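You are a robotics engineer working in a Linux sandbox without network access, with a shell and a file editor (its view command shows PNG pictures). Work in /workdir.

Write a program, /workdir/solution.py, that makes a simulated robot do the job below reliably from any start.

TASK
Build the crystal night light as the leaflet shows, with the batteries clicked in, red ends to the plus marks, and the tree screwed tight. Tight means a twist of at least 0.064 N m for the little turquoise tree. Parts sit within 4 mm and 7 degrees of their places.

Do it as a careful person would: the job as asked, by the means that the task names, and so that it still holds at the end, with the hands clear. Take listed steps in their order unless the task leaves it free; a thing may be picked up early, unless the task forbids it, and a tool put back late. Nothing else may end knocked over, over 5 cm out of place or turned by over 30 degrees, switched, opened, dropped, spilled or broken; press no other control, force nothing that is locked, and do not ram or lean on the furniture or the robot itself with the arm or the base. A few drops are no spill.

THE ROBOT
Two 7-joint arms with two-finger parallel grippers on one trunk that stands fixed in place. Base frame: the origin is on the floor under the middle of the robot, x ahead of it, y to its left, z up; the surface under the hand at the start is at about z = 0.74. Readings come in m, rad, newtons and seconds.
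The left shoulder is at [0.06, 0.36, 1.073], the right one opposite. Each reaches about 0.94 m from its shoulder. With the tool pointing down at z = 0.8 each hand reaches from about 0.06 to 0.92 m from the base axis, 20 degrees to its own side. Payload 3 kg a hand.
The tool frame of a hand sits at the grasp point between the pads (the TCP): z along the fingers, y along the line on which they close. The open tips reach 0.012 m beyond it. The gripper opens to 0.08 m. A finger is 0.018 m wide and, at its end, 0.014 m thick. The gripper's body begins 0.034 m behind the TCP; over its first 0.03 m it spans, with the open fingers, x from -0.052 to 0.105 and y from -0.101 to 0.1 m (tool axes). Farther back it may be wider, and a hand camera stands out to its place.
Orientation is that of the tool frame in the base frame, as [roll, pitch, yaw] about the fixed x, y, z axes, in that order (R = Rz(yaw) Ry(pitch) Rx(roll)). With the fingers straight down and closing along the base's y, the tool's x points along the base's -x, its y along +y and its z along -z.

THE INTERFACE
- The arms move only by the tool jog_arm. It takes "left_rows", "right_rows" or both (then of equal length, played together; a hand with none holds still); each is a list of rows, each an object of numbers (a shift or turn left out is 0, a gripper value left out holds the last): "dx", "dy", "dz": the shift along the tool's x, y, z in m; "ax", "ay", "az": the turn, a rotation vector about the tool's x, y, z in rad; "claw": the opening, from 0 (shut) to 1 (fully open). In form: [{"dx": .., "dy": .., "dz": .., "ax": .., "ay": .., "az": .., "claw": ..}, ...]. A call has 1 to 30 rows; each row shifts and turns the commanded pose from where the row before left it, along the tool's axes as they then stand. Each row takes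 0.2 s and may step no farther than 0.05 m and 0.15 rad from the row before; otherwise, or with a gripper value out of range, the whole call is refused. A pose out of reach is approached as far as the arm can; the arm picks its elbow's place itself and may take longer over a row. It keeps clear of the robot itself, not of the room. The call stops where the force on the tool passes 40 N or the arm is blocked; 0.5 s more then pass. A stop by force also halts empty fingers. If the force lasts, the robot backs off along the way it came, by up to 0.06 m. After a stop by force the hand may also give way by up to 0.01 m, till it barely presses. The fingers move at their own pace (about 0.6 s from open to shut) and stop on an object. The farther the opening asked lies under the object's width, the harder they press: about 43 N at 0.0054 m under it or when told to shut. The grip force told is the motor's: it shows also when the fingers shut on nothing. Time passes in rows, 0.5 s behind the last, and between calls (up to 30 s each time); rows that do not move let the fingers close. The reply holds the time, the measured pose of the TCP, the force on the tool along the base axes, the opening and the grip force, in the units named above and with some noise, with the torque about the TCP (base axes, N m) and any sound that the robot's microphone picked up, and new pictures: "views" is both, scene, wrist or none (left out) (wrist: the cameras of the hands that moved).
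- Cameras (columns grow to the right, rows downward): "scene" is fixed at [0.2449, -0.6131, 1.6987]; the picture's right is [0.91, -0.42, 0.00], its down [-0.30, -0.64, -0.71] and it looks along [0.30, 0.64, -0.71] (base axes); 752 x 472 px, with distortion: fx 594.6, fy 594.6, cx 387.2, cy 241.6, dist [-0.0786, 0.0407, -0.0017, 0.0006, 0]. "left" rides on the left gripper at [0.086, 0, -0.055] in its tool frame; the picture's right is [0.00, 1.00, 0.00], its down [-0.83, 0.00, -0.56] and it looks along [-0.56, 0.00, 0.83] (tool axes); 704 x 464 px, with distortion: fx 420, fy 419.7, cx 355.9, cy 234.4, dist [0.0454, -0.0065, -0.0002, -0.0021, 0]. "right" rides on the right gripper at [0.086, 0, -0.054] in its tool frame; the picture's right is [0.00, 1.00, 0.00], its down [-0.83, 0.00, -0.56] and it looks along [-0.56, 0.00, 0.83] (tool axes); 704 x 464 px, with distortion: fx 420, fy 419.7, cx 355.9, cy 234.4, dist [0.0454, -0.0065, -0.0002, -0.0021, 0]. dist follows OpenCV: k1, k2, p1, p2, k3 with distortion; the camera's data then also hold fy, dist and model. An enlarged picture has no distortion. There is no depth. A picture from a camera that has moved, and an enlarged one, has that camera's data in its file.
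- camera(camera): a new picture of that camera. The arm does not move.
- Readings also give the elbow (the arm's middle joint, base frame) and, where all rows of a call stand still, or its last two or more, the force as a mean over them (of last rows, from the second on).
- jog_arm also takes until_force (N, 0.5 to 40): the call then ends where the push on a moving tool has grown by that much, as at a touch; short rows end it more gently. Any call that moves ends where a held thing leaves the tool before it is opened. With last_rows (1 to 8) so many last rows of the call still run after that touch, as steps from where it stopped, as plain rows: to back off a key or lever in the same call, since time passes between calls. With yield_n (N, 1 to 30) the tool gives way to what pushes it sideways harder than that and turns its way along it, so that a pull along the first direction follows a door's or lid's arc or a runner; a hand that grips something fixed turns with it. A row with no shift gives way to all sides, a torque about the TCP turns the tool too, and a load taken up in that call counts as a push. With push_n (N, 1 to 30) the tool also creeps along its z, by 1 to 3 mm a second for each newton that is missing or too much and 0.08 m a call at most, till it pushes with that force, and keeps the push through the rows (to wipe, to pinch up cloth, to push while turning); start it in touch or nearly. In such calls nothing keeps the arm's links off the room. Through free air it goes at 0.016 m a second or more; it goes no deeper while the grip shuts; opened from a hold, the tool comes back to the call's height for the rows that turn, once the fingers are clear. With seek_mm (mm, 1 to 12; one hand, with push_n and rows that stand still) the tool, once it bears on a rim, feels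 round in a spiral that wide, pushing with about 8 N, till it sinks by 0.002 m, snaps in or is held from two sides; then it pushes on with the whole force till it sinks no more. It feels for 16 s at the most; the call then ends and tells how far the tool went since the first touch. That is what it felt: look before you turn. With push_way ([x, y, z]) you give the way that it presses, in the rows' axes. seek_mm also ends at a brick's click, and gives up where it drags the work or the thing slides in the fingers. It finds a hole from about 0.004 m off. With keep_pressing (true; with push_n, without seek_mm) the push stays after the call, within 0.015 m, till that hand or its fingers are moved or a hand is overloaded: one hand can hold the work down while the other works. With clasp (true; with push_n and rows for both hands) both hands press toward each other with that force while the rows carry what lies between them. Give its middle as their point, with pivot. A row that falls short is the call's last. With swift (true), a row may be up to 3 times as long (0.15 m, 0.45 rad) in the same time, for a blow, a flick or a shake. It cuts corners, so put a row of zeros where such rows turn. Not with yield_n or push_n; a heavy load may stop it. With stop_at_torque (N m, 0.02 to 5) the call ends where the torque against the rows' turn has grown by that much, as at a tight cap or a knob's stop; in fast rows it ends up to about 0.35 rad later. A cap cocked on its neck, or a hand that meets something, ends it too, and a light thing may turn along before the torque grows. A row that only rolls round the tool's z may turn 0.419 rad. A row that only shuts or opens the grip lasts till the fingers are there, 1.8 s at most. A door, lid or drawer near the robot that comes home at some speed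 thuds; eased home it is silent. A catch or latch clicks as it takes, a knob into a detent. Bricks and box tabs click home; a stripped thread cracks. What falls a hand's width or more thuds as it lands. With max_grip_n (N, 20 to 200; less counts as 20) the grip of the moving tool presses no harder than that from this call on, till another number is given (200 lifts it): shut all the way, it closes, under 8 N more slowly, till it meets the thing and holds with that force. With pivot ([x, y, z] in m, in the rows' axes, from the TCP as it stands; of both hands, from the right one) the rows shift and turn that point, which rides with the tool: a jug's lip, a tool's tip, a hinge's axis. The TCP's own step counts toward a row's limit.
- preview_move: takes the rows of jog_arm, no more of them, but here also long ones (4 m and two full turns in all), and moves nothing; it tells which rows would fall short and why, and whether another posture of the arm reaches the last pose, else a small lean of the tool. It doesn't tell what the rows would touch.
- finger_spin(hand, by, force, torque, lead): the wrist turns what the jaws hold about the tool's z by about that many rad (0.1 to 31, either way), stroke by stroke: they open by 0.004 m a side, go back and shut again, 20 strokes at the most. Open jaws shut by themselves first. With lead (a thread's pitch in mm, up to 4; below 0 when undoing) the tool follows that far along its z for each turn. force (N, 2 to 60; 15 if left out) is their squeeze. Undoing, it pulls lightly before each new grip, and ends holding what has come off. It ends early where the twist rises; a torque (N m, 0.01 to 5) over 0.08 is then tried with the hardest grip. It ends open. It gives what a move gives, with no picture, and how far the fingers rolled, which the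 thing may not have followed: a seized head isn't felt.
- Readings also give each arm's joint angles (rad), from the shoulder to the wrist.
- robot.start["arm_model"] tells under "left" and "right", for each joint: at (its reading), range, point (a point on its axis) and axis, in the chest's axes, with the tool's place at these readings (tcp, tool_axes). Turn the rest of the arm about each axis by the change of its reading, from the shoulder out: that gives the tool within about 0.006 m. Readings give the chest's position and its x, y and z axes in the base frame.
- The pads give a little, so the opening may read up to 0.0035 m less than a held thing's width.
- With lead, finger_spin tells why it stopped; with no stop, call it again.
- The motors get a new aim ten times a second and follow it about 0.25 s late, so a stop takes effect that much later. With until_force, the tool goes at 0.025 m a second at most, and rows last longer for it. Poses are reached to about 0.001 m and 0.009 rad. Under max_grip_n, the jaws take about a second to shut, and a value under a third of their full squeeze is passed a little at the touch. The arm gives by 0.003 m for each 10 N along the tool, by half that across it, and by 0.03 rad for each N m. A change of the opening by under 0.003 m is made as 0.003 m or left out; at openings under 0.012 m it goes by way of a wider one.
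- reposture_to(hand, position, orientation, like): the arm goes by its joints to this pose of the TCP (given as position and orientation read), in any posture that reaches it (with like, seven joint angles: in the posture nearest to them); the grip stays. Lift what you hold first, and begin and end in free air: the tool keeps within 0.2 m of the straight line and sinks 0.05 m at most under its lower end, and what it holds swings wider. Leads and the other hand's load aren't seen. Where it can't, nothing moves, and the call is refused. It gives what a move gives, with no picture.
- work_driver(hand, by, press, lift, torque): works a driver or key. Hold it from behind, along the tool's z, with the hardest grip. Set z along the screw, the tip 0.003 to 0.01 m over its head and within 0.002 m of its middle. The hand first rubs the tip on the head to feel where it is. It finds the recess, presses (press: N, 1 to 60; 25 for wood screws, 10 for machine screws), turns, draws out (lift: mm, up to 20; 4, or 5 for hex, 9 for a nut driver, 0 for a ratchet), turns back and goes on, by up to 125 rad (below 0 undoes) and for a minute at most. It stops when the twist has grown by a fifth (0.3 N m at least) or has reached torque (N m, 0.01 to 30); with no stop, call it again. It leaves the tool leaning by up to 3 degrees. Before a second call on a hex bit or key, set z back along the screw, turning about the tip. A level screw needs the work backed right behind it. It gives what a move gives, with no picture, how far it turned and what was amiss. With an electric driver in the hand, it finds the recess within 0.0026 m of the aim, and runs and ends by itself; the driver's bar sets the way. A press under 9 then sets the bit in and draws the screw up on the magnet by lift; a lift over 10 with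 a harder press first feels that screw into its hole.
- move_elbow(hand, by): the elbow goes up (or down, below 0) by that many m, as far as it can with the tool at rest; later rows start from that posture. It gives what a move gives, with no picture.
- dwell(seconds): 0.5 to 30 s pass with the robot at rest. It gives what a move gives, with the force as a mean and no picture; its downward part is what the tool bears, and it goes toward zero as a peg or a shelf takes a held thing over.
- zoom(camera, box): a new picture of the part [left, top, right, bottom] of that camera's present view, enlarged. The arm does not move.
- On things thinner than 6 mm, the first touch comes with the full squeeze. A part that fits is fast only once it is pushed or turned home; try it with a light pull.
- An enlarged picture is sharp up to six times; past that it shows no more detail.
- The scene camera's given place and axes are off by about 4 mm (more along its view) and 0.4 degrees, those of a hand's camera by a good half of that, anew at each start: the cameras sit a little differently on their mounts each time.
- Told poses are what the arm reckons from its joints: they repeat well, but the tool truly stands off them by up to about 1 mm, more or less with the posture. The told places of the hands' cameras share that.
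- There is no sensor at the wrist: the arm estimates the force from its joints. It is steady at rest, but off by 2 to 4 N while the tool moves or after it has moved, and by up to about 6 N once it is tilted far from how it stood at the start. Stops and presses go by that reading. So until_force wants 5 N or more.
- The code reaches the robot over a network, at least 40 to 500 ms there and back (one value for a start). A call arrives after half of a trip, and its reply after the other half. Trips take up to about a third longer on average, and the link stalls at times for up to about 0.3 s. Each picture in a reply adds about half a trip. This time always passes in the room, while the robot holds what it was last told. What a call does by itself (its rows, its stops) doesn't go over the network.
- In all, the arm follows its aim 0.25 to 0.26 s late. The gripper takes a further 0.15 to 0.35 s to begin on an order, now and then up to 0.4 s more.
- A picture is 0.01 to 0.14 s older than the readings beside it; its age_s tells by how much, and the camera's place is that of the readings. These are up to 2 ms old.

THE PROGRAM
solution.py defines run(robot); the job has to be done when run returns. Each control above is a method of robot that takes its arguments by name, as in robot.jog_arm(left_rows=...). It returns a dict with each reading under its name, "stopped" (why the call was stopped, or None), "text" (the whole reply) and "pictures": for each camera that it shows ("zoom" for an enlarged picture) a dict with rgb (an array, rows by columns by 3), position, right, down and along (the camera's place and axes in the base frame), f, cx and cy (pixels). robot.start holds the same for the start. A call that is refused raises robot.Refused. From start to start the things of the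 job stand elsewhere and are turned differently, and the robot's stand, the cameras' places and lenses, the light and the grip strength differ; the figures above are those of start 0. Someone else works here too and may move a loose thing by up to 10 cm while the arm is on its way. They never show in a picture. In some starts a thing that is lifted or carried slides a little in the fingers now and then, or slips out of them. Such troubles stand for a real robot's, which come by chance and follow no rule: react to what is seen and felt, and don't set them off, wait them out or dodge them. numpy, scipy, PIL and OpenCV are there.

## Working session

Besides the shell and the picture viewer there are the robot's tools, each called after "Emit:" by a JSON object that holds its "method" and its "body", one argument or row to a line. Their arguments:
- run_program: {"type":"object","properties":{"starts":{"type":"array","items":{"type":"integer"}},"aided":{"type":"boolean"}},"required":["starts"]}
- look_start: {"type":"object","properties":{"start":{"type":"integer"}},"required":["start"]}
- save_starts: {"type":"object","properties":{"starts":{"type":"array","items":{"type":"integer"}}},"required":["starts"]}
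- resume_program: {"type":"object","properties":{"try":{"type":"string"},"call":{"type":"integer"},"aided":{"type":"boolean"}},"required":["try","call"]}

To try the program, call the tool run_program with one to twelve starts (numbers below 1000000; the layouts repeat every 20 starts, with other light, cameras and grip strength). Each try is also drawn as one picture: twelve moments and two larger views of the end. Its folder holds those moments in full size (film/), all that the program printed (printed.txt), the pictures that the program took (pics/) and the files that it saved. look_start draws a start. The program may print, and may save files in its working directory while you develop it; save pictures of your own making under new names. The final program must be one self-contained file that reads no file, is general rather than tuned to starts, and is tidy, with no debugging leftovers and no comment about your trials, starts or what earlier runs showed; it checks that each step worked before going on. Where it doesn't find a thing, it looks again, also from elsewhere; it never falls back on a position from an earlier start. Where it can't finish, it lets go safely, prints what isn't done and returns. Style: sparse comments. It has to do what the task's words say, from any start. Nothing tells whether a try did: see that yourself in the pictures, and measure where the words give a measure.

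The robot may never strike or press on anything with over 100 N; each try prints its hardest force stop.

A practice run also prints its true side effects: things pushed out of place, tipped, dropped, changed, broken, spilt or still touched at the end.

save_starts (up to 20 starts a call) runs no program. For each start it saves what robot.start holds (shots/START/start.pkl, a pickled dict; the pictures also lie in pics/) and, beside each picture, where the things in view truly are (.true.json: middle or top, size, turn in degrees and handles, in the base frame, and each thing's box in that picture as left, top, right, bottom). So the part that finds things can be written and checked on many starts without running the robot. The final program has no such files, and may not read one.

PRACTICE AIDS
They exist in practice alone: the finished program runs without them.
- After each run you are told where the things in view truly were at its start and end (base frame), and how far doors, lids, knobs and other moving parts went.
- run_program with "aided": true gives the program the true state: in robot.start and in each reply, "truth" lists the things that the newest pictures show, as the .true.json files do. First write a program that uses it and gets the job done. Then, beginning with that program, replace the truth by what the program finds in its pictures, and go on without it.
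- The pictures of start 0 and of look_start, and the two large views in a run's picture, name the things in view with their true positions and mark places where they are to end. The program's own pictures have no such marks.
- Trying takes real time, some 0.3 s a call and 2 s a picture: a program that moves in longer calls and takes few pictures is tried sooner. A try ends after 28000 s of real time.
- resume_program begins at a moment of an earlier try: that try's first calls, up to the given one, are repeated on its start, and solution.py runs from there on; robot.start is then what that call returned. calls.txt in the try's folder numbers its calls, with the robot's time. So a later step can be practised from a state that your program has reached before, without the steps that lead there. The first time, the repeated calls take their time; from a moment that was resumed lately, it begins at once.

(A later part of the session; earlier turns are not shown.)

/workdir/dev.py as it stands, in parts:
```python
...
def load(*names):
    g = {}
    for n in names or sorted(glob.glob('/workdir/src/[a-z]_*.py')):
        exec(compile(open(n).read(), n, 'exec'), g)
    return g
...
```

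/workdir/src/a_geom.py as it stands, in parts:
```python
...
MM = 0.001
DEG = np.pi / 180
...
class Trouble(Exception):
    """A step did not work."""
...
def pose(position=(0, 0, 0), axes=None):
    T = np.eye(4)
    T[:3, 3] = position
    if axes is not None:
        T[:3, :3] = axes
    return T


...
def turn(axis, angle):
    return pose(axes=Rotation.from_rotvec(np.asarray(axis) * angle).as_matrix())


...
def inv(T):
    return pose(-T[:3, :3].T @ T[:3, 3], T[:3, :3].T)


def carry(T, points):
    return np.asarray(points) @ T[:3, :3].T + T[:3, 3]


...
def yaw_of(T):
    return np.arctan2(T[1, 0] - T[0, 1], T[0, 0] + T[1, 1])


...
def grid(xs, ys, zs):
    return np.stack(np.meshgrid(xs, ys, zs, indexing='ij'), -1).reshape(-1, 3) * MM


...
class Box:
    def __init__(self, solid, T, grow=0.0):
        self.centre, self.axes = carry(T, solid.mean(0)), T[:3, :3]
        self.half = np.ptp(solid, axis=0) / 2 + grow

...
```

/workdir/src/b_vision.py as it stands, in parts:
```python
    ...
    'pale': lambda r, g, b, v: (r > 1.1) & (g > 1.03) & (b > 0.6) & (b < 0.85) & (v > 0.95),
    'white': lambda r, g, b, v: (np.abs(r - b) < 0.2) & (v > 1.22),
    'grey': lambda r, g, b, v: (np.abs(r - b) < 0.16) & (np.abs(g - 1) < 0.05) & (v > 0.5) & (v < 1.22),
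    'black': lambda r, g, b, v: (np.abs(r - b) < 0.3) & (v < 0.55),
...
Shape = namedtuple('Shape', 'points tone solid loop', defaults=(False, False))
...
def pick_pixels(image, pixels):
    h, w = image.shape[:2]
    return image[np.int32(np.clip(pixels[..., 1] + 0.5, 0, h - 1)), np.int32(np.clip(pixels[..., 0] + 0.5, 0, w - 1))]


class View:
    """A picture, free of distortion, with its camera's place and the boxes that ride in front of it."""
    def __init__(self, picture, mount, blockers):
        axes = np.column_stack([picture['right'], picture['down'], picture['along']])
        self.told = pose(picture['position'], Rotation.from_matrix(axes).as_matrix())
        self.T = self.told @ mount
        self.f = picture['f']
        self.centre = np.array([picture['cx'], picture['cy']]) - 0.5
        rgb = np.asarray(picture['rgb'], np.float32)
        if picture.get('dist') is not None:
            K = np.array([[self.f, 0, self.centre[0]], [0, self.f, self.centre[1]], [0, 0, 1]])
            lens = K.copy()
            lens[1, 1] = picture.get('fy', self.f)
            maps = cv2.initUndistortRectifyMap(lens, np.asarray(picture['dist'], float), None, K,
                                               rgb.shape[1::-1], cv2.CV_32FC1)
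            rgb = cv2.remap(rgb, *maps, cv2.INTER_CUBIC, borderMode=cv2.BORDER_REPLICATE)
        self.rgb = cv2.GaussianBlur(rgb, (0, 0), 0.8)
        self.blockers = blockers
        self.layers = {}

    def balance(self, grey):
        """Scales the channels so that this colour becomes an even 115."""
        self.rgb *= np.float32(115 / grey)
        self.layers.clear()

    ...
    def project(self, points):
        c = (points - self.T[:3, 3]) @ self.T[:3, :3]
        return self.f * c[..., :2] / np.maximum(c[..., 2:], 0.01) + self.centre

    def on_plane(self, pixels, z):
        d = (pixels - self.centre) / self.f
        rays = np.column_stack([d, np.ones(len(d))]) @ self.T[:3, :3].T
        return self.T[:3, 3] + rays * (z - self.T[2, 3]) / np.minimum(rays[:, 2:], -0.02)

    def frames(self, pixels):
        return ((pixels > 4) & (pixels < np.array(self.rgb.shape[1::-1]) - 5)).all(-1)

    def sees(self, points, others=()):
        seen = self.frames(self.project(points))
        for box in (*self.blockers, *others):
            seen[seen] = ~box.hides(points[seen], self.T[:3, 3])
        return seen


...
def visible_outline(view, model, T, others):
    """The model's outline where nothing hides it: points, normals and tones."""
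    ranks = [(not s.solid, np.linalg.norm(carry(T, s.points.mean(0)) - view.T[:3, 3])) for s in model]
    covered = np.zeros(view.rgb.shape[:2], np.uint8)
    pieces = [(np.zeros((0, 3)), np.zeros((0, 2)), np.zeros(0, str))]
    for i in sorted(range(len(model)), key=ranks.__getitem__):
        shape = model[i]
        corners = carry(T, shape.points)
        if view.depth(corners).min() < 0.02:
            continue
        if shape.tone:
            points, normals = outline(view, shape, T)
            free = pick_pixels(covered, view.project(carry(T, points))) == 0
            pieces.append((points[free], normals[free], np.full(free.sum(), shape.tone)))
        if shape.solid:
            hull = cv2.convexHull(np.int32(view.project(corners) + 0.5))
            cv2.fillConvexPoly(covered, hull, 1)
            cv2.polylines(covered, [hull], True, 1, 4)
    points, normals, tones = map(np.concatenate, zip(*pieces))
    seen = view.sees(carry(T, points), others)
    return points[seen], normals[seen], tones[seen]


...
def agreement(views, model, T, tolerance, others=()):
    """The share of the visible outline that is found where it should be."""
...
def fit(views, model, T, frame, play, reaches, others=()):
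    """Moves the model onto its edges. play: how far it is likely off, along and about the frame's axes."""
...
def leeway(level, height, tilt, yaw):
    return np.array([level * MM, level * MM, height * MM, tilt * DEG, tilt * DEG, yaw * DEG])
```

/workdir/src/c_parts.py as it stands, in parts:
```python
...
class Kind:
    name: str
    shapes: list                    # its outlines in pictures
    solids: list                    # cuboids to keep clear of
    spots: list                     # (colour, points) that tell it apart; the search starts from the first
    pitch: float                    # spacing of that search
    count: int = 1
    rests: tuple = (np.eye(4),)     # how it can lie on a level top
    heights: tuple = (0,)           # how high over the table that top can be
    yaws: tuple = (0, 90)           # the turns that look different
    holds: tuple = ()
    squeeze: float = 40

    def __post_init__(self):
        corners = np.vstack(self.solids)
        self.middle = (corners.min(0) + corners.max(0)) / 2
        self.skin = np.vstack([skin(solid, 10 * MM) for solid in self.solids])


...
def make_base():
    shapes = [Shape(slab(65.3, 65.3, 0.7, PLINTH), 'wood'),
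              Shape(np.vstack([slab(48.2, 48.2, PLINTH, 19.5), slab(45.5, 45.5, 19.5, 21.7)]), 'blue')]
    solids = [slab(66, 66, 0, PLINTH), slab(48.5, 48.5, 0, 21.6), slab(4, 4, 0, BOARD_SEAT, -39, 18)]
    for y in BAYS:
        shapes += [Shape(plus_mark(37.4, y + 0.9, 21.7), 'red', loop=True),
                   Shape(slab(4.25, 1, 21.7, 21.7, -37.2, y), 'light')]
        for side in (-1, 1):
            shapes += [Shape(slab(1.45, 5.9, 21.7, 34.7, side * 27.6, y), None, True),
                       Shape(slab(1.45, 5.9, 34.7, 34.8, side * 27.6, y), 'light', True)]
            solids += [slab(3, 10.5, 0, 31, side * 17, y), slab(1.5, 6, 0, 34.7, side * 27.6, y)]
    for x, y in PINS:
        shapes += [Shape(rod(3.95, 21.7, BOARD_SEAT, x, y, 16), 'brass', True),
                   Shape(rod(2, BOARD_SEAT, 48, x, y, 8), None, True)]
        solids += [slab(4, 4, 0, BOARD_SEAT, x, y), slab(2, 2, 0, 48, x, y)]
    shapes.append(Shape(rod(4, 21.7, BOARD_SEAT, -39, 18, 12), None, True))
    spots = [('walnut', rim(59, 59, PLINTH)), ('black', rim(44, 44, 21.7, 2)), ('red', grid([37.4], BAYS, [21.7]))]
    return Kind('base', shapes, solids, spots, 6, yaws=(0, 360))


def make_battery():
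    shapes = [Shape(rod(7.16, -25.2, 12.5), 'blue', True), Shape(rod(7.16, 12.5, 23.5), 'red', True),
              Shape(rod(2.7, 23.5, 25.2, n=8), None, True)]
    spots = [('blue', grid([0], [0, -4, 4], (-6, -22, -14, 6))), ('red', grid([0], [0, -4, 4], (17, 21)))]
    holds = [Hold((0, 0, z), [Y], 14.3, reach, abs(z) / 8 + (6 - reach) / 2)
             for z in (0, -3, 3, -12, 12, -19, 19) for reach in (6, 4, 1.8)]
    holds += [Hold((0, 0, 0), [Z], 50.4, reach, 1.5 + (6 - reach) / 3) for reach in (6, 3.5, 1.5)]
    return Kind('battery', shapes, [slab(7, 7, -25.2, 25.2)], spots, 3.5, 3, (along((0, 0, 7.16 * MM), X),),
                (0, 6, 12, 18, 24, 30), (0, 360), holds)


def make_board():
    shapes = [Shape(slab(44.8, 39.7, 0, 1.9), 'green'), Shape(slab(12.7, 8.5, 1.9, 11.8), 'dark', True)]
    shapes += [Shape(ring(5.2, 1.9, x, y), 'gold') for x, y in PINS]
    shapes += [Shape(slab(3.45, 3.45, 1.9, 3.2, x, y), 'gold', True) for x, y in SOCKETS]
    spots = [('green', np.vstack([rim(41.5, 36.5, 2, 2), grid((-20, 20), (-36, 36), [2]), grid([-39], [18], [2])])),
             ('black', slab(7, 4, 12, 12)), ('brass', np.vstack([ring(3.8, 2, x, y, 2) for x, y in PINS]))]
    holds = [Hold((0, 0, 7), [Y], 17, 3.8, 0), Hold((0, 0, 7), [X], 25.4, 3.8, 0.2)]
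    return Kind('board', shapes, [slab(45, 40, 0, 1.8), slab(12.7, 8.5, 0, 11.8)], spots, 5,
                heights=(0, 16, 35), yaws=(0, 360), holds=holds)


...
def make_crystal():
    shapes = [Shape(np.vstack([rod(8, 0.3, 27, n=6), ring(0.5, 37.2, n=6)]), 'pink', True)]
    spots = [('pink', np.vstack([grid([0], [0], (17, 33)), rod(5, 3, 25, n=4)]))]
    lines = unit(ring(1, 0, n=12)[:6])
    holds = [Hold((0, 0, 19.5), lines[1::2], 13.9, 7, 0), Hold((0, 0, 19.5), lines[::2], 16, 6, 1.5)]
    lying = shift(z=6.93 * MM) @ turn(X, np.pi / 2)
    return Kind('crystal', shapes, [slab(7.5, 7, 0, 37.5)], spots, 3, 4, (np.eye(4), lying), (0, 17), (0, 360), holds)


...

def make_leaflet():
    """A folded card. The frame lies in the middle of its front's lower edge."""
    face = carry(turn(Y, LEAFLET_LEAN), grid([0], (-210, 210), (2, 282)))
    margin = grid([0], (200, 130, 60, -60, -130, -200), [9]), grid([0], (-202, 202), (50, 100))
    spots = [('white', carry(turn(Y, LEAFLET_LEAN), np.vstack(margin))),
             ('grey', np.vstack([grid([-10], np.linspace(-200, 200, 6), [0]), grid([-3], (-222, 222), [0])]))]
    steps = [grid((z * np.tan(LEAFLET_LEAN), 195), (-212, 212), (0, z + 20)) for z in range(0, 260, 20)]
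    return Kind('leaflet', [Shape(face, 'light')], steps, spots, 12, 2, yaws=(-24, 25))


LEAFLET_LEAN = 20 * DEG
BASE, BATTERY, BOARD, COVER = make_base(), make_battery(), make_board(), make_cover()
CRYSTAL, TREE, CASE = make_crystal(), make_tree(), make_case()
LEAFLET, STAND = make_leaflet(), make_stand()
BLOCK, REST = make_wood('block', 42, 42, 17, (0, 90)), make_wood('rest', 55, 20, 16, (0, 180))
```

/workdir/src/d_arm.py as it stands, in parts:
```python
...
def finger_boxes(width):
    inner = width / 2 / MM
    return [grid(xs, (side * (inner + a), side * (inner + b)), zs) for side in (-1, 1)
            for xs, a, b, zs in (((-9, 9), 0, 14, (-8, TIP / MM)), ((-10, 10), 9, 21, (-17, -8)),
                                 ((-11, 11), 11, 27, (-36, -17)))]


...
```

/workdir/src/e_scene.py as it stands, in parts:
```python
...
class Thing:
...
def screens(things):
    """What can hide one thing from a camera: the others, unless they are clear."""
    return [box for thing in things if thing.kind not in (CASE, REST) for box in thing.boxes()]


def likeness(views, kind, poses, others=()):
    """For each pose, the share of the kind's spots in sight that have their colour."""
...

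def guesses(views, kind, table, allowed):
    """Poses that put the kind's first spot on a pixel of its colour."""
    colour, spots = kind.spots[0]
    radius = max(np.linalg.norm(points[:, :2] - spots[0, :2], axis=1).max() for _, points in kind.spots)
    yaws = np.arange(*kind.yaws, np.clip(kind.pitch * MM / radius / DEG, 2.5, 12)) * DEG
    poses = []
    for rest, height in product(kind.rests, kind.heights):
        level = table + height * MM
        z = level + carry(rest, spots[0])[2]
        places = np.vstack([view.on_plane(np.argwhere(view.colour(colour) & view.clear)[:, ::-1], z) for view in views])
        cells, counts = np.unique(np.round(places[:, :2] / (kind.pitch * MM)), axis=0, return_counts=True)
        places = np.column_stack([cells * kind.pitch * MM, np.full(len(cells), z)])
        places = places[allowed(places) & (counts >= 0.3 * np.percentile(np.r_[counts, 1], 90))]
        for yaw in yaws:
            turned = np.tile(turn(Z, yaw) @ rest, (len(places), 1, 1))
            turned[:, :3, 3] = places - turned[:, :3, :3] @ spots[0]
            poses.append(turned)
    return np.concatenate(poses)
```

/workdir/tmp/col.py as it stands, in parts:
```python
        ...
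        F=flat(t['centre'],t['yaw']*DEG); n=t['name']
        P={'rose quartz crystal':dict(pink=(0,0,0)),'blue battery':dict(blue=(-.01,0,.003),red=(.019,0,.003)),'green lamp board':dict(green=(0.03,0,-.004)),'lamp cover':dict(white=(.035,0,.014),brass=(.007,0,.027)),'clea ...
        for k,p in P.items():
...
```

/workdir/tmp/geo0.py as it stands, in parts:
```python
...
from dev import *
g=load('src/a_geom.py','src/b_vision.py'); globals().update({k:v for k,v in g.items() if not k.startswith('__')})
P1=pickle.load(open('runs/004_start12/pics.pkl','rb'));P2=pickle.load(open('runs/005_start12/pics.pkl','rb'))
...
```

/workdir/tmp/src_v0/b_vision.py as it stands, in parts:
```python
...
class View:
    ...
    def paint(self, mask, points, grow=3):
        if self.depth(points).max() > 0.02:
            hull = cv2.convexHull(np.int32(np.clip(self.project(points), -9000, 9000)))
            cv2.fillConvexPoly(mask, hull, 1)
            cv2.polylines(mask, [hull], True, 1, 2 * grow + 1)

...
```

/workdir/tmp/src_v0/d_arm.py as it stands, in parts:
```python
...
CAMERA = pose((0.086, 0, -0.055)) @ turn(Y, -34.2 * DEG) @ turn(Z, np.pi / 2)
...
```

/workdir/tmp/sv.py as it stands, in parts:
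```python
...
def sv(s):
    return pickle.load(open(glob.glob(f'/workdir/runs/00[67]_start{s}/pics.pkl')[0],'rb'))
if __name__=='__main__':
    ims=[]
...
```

View /workdir/tmp/m.png

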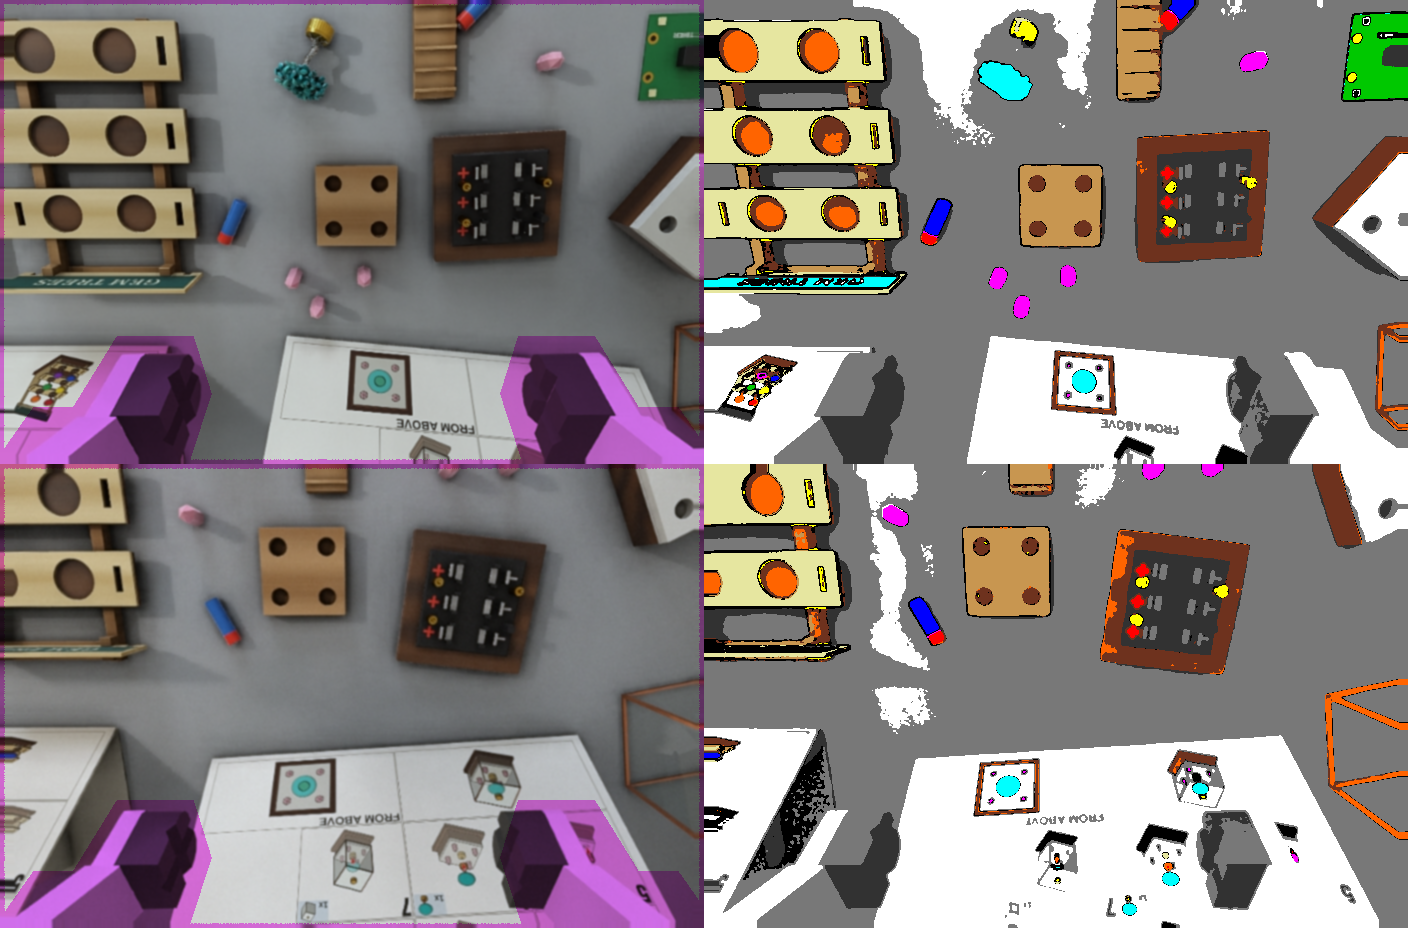

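```bash
cd /workdir; python - <<'E'
import re
s=open('src/b_vision.py').read()
s=s.replace("(np.abs(r - b) < 0.2) & (v > 1.22),","(np.abs(r - b) < 0.2) & (v > 1.25),").replace("(v > 0.5) & (v < 1.22),","(v > 0.5) & (v < 1.4),")
s=s.replace('''        self.blockers = blockers
        self.layers = {}
''','''        self.blockers = blockers
        self.layers = {}
        covered = np.zeros(rgb.shape[:2], np.uint8)
        for box in blockers:
            self.paint(covered, box.corners)
        self.clear = covered == 0
''')
s=s.replace('''    def frames(self, pixels):''','''    def paint(self, mask, points):
        hull = cv2.convexHull(np.int32(self.project(points) + 0.5))
        cv2.fillConvexPoly(mask, hull, 1)
        cv2.polylines(mask, [hull], True, 1, 4)

    def frames(self, pixels):''')
s=s.replace('''            hull = cv2.convexHull(np.int32(view.project(corners) + 0.5))
            cv2.fillConvexPoly(covered, hull, 1)
            cv2.polylines(covered, [hull], True, 1, 4)
''','''            view.paint(covered, corners)
''')
open('src/b_vision.py','w').write(s)
s=open('src/a_geom.py').read()
s=s.replace('''        self.centre, self.axes = carry(T, solid.mean(0)), T[:3, :3]
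''','''        self.corners = carry(T, solid)
        self.centre, self.axes = self.corners.mean(0), T[:3, :3]
''')
open('src/a_geom.py','w').write(s)
s=open('src/c_parts.py').read()
i=s.index('def make_leaflet'); j=s.index('BASE, BATTERY, BOARD')
s=s[:i]+'''def make_leaflet():
    """A folded card. Its frame leans back with the front, from the middle of the lower edge."""
    leaning = turn(Y, 20 * DEG)
    margin = np.vstack([grid([0], (200, 130, 60, -60, -130, -200), [9]), grid([0], (-202, 202), (50, 100))])
    beside = np.vstack([grid([-10], np.linspace(-200, 200, 6), [0]), grid([-3], (-222, 222), [0])])
    return Kind('leaflet', [Shape(grid([0], (-210, 210), (2, 282)), 'light')], [grid((0, 100), (-211, 211), (-5, 284))],
                [('white', margin), ('grey', carry(inv(leaning), beside))], 12, 2, (leaning,), yaws=(-24, 25))


'''+s[j:]
s=s.replace('''    yaws: tuple = (0, 90)           # the turns that look different
''','''    yaws: tuple = (0, 90)           # the turns that look different
    twins: tuple = (0,)             # turns about its own z that look nearly alike
''')
s=s.replace("spots, 6, yaws=(0, 360))","spots, 6, twins=(0, 90, 180, 270))").replace("heights=(0, 16, 35), yaws=(0, 360), holds=holds)","heights=(0, 16, 35), yaws=(0, 180), twins=(0, 180), holds=holds)")
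s=s.replace("(0, 17), (0, 360), holds)","(0, 17), (0, 360),\n                holds=holds)").replace("(0, 360), holds)","(0, 360), holds=holds)")
open('src/c_parts.py','w').write(s)
s=open('src/e_scene.py').read()
i=s.index('def guesses')
s=s[:i]+'''def guesses(views, kind, rest, table, allowed, others):
    """Poses that put the kind's first spot on a pixel of its colour, and the heights they rest on."""
    colour, spots = kind.spots[0]
    offsets = carry(rest, np.vstack([points for _, points in kind.spots])) - carry(rest, spots[0])
    step = np.clip(kind.pitch * MM / np.linalg.norm(offsets[:, :2], axis=1).max() / DEG, 2.5, 20)
    turns = [turn(Z, yaw * DEG) @ rest for yaw in np.arange(*kind.yaws, step)]
    poses, heights = [], []
    for height in kind.heights:
        z = table + height * MM + carry(rest, spots[0])[2]
        places = []
        for view in views:
            points = view.on_plane(np.argwhere(view.colour(colour) & view.clear)[:, ::-1], z)
            points = points[allowed(points)]
            places.append(points[view.sees(points, others)])
        cells, counts = np.unique(np.round(np.vstack(places)[:, :2] / (kind.pitch * MM)), axis=0, return_counts=True)
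        cells = cells[counts >= 0.3 * np.percentile(np.r_[counts, 1], 90)]
        for turned in turns:
            batch = np.tile(turned, (len(cells), 1, 1))
            batch[:, :3, 3] = np.column_stack([cells * kind.pitch * MM, np.full(len(cells), z)]) - turned[:3, :3] @ spots[0]
            poses.append(batch)
            heights.append(np.full(len(cells), height))
    return np.concatenate(poses), np.concatenate(heights)


def merit(views, kind, T, others):
    return likeness(views, kind, T[None], others)[0] * agreement(views, kind.shapes, T, 1.5 * MM, others)


def refine(views, kind, T, raised, others):
    reach = max(kind.pitch, 4)
    play = leeway(reach, 5, 6, 8) if raised else leeway(reach, 1.5, 0.1, 8)
    return fit(views, kind.shapes, T, pose(carry(T, kind.middle)), play, (reach, reach / 2, 2, 1.5), others)


def locate(views, kind, table, allowed, others):
    """Whatever looks like this kind, best first."""
    found = []
    size = np.ptp(kind.skin, axis=0).min()
    for rest in kind.rests:
        poses, heights = guesses(views, kind, rest, table, allowed, others)
        scores = likeness(views, kind, poses) - 0.04 * (heights > 0)
        middles = poses[:, :3, :3] @ kind.middle + poses[:, :3, 3]
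        for _ in range(2 * kind.count + 1):
            if scores.max(initial=0) < 0.4:
                break
            best = np.argmax(scores)
            scores[np.linalg.norm(middles - middles[best], axis=1) < max(size, 25 * MM)] = 0
            for twin in kind.twins:
                T = refine(views, kind, poses[best] @ turn(Z, twin * DEG), heights[best] > 0, others)
                found.append(Thing(kind, T, merit(views, kind, T, others) - 0.04 * (heights[best] > 0)))
    return sorted(found, key=lambda thing: -thing.merit)


def find_border(views, table, lines):
    """Of these parallel lines on the table's level, the first along which the colour changes."""
    lines = lines + table * Z
    steps = []
    for view in views:
        pixels = view.project(lines)
        colours = np.where((view.frames(pixels) & pick_pixels(view.clear, pixels))[..., None],
                           pick_pixels(view.rgb, pixels), np.nan)
        steps.append(np.abs(colours[4:] - colours[:-4]).max(-1))
    steps = np.ma.masked_invalid(np.hstack(steps))
    strength = np.where(steps.count(1) > 12, np.ma.median(steps, 1).filled(0), 0)
    if strength.max() < 8:
        raise Trouble("the table's edge is not seen")
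    first = np.argmax(strength > max(7, 0.35 * strength.max()))
    return lines[2 + first + np.argmax(strength[first:first + 5]), 0]
'''
open('src/e_scene.py','w').write(s)
E
cat > tmp/det.py <<'E'
import sys; sys.path.insert(0,'/workdir'); sys.path.insert(0,'/workdir/tmp')
from sv import *
import time
g=load(); globals().update(g)
NAMES={'base':'weighted lamp base','battery':'blue battery','board':'green lamp board','cover':'lamp cover','crystal':'rose quartz crystal','tree':'little turquoise tree','case':'clear case','block':'crystal block','rest':'battery rest','leaflet':'leaflet','stand':'stand shelf'}
def views_of(d):
    vs=[]
    for p in d['pics']:
        v=View(p,np.eye(4),[]); tool=v.told@inv(CAMERA)
        v=View(p,np.eye(4),[Box(b,tool,2*MM) for b in finger_boxes(0.08)])
        px=v.project(grid(range(380,660,8),range(-50,480,8),[740])); px=px[v.frames(px)&pick_pixels(v.clear,px)]
        v.balance(np.median(pick_pixels(v.rgb,px),0)); vs.append(v)
    return vs
if __name__=='__main__':
  for s in map(int,sys.argv[1:]):
    d=sv(s); vs=views_of(d); t0=time.time()
    left=find_border(vs,.74,grid(range(350,800,10),range(400,800),[0]).reshape(45,-1,3).swapaxes(0,1))[1]
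    front=find_border(vs,.74,grid(range(520,100,-1),range(-100,450,10),[0]).reshape(-1,55,3))[0]
    allowed=lambda p:(p[:,0]>front-.01)&(p[:,0]<front+.6)&(p[:,1]<left+.01)&(p[:,1]>left-1.1)
    things=[]; out=[]
    for kind in (LEAFLET,STAND,BASE,COVER,CASE,BLOCK,REST,BOARD,TREE,BATTERY,CRYSTAL):
        t1=time.time()
        f=locate(vs,kind,.74,allowed,screens(things))
        keep=[]
        for t in f:
            if all(np.linalg.norm(t.middle-k.middle)>max(np.ptp(kind.skin,axis=0).min(),.013) for k in keep): keep.append(t)
        tr=[t for t in d['truth'] if t['name']==NAMES[kind.name]]
        o=[]
        for t in keep[:kind.count+1]:
            e=min([np.linalg.norm(t.middle-x['centre']) for x in tr]+[9])
            o.append(f'{t.merit:.2f}/{e*1000:.0f}')
        if len(kind.twins)>1 and tr: o.append('yaw%.0f(%.2f)'%((yaw_of(keep[0].T)/DEG-tr[0]['yaw']+180)%360-180,f[1].merit))
        things+=[t for t in keep[:kind.count] if t.merit>.25]
        out.append(kind.name[:3]+' '+' '.join(o))
    print(s,'%.3f %.3f'%(front,left),' | '.join(out),'%.0fs'%(time.time()-t0),flush=True)
    pickle.dump([(t.kind.name,t.T) for t in things],open(f'/workdir/tmp/things{s}.pkl','wb'))
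E
(python tmp/det.py 0 1 2 3 4 5 6 7 8 9 > tmp/o1.txt 2>&1 & python tmp/det.py 10 11 12 13 14 15 16 17 18 19 > tmp/o2.txt 2>&1; wait); cat tmp/o1.txt tmp/o2.txt
```

```text
0 0.370 0.585 lea 0.63/19 0.40/167 0.23/359 | sta 0.79/28 0.35/103 | bas 0.79/1 yaw0(0.58) | cov 0.86/1 0.06/703 | cas 0.70/2 | blo 0.80/0 0.16/42 | res 0.66/1 0.30/36 | boa 0.78/1 0.05/37 yaw-0(0.65) | tre 0.63/0 0.13/45 | bat 0.86/1 0.76/1 0.57/2 0.24/31 | cry 0.74/2 0.71/1 0.63/1 0.45/3 0.20/16 5s
1 0.225 0.585 lea 0.64/19 0.40/141 0.24/318 | sta 0.58/30 0.26/30 | bas 0.53/3 0.06/268 yaw-0(0.42) | cov 0.61/2 0.01/726 | cas 0.70/5 | blo 0.42/3 0.16/30 | res 0.34/2 0.05/75 | boa 0.50/3 0.13/24 yaw-1(0.42) | tre 0.50/4 0.05/50 | bat 0.75/4 0.57/3 0.37/6 0.32/27 | cry 0.47/3 0.45/5 0.45/5 0.34/4 0.15/14 6s
2 0.221 0.634 lea 0.61/19 0.39/136 0.34/259 | sta 0.80/9000 0.34/9000 | bas 0.85/3 0.06/308 yaw1(0.64) | cov 0.87/2 0.03/695 | cas 0.79/2 | blo 0.92/2 0.21/42 | res 0.67/3 0.30/43 | boa 0.77/2 0.05/24 yaw-0(0.64) | tre 0.70/3 | bat 0.85/2 0.84/2 0.75/2 0.16/26 | cry 0.77/2 0.69/2 0.69/1 0.66/3 0.11/16 6s
3 0.269 0.537 lea 0.54/19 0.30/182 0.27/407 | sta 0.20/89 | bas 0.73/2 yaw-0(0.57) | cov 0.87/3 | cas 0.82/3 | blo 0.78/3 0.22/24 | res 0.59/2 0.27/41 | boa 0.77/2 0.05/25 yaw-0(0.63) | tre 0.40/3 0.03/43 | bat 0.75/2 0.67/2 0.63/2 0.21/23 | cry 0.62/3 0.61/3 0.58/1 0.45/3 0.12/15 5s
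4 0.268 0.534 lea 0.51/20 0.20/270 0.18/162 | sta 0.16/89 | bas 0.78/5 yaw0(0.57) | cov 0.79/5 | cas 0.76/4 | blo 0.61/3 0.19/28 | res 0.66/3 0.28/35 | boa 0.72/2 0.08/39 yaw-0(0.58) | tre 0.41/2 0.17/47 | bat 0.86/3 0.81/4 0.70/3 0.17/28 | cry 0.67/4 0.53/4 0.50/4 0.50/4 0.08/55 5s
5 0.272 0.533 lea 0.44/61 0.34/330 0.22/196 | sta 0.27/98 | bas 0.83/3 yaw0(0.65) | cov 0.76/2 | cas 0.77/2 | blo 0.78/1 0.21/29 | res 0.59/1 0.18/70 | boa 0.74/3 0.02/24 yaw0(0.62) | tre 0.49/2 0.04/45 | bat 0.80/1 0.59/1 0.54/1 0.18/26 | cry 0.74/1 0.60/1 0.59/1 0.56/1 0.05/19 6s
6 0.222 0.531 lea 0.50/19 0.14/346 0.14/135 | sta 0.23/82 | bas 0.78/5 yaw-0(0.59) | cov 0.84/5 | cas 0.68/4 | blo 0.70/6 0.23/25 | res 0.68/5 0.21/31 | boa 0.66/4 0.07/37 yaw0(0.58) | tre 0.54/4 | bat 0.77/6 0.67/3 0.66/5 0.59/25 | cry 0.74/6 0.66/5 0.58/5 0.23/15 0.03/18 5s
7 0.221 0.633 lea 0.55/19 0.33/148 0.27/111 | sta 0.79/57 0.35/27 | bas 0.80/1 yaw-1(0.62) | cov 0.84/1 0.02/711 | cas 0.79/1 | blo 0.88/2 0.21/44 | res 0.63/2 0.23/69 | boa 0.62/1 0.09/25 yaw0(0.51) | tre 0.55/3 0.15/43 | bat 0.78/1 0.72/3 0.68/2 0.25/28 | cry 0.71/3 0.68/3 0.56/3 0.47/2 0.10/16 6s
8 0.370 0.580 lea 0.44/39 0.15/584 0.14/210 | sta 0.33/30 0.20/85 | bas 0.42/1 yaw0(0.32) | cov 0.34/6 0.03/715 | cas 0.66/4 | blo 0.59/2 0.17/26 | res 0.32/1 0.23/73 | boa 0.39/5 0.08/23 yaw-1(0.30) | tre 0.32/1 | bat 0.51/2 0.43/2 0.40/2 0.12/26 | cry 0.53/1 0.53/2 0.44/5 0.40/3 0.07/17 6s
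9 0.370 0.586 lea 0.73/19 0.41/151 0.25/307 | sta  | bas 0.79/2 yaw0(0.60) | cov 0.87/2 0.06/688 | cas 0.65/1 | blo 0.85/1 0.18/26 | res 0.71/2 0.03/251 | boa 0.74/1 0.07/39 yaw-0(0.64) | tre 0.55/1 0.06/386 | bat 0.85/1 0.75/1 0.70/1 0.53/26 | cry 0.83/1 0.58/1 0.56/1 0.55/1 0.26/14 6s
10 0.322 0.533 lea 0.43/19 0.26/138 0.16/240 | sta  | bas 0.58/1 0.04/49 yaw1(0.45) | cov 0.66/1 0.02/303 | cas 0.55/2 | blo 0.65/2 0.22/29 | res 0.66/2 0.29/45 | boa 0.56/2 0.07/22 yaw0(0.40) | tre 0.49/4 | bat 0.71/3 0.69/2 0.52/2 0.46/26 | cry 0.64/1 0.59/3 0.58/2 0.57/18 0.13/16 5s
11 0.270 0.537 lea 0.61/19 0.17/389 0.11/441 | sta  | bas 0.76/2 yaw-1(0.57) | cov 0.85/2 0.05/419 | cas 0.79/3 | blo 0.81/1 0.19/28 | res 0.57/2 0.28/77 | boa 0.66/2 0.04/28 yaw-0(0.56) | tre 0.46/2 | bat 0.82/1 0.77/3 0.70/1 0.17/25 | cry 0.68/2 0.59/1 0.50/3 0.48/2 0.19/13 5s
12 0.371 0.537 lea 0.58/61 0.33/195 0.20/327 | sta 0.17/97 | bas 0.82/3 0.05/50 yaw-0(0.65) | cov 0.90/3 0.02/735 | cas 0.79/3 | blo 0.81/1 0.21/26 | res 0.76/1 0.37/43 | boa 0.71/2 0.07/39 yaw0(0.56) | tre 0.33/3 0.05/402 | bat 0.74/1 0.71/1 0.59/27 0.46/26 | cry 0.67/1 0.63/1 0.62/1 0.53/2 0.14/15 6s
13 0.370 0.533 lea 0.85/20 0.41/121 0.25/327 | sta 0.22/88 | bas 0.78/3 yaw0(0.60) | cov 0.87/3 0.04/747 | cas 0.75/3 | blo 0.82/3 0.23/22 | res 0.71/3 0.34/43 | boa 0.66/3 0.10/24 yaw180(0.65) | tre 0.12/4 0.03/111 | bat 0.89/3 0.85/4 0.73/3 0.46/25 | cry 0.79/3 0.74/4 0.67/3 0.49/4 0.16/24 5s
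14 0.321 0.534 lea 0.83/20 0.33/137 0.16/320 | sta 0.20/95 | bas 0.82/2 yaw-1(0.62) | cov 0.71/0 0.04/353 | cas 0.77/2 | blo 0.78/1 0.28/28 | res 0.63/1 0.44/149 | boa 0.60/2 yaw-0(0.51) | tre 0.13/4 0.09/48 | bat 0.80/5 0.70/0 0.67/7 0.58/32 | cry 0.74/1 0.72/1 0.67/1 0.50/0 0.16/16 5s
15 0.273 0.529 lea 0.42/20 0.20/504 0.17/261 | sta 0.13/98 0.06/86 | bas 0.33/5 0.04/50 yaw0(0.28) | cov 0.39/8 0.05/524 | cas 0.50/5 | blo 0.35/3 0.16/27 | res 0.24/3 0.20/71 | boa 0.43/6 0.00/26 yaw0(0.39) | tre 0.29/5 0.05/41 | bat 0.43/3 0.36/4 0.26/1 0.17/26 | cry 0.48/2 0.45/1 0.44/2 0.41/4 0.12/17 5s
16 0.222 0.537 lea 0.48/20 0.34/136 0.13/226 | sta 0.27/88 | bas 0.73/3 0.04/214 yaw0(0.58) | cov 0.91/2 | cas 0.73/2 | blo 0.78/3 0.19/42 | res 0.57/3 0.24/45 | boa 0.77/3 0.13/35 yaw0(0.62) | tre 0.12/10 0.03/38 | bat 0.73/2 0.47/3 0.32/26 0.26/19 | cry 0.77/2 0.67/3 0.67/4 0.66/2 0.10/17 6s
17 0.216 0.504 lea 0.58/21 0.37/147 0.20/478 | sta 0.80/61 0.35/23 | bas 0.81/5 0.10/50 yaw0(0.64) | cov 0.82/4 | cas 0.78/4 | blo 0.89/6 0.24/21 | res 0.68/6 0.27/38 | boa 0.73/5 0.10/25 yaw-1(0.62) | tre 0.53/4 | bat 0.79/6 0.74/5 0.68/7 0.23/28 | cry 0.79/7 0.77/5 0.76/6 0.22/8 0.09/14 7s
18 0.221 0.585 lea 0.49/20 0.29/191 0.25/336 | sta 0.78/27 0.33/103 | bas 0.82/2 0.08/61 yaw-1(0.63) | cov 0.93/2 0.02/539 | cas 0.75/2 | blo 0.80/2 0.19/43 | res 0.37/1 0.21/73 | boa 0.66/1 0.09/35 yaw-0(0.59) | tre 0.32/4 | bat 0.62/24 0.58/2 0.55/2 0.51/2 | cry 0.74/1 0.58/3 0.57/3 0.34/3 0.12/14 6s
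19 0.370 0.539 lea 0.64/19 0.37/208 0.13/355 | sta 0.24/86 | bas 0.74/3 0.08/52 yaw-0(0.56) | cov 0.89/4 0.06/626 | cas 0.74/3 | blo 0.81/3 0.19/24 | res 0.52/3 0.04/57 | boa 0.77/3 0.05/38 yaw0(0.64) | tre 0.10/3 0.06/134 | bat 0.86/3 0.81/3 0.61/8 0.24/33 | cry 0.79/3 0.76/3 0.70/2 0.53/2 0.09/28 6s
```

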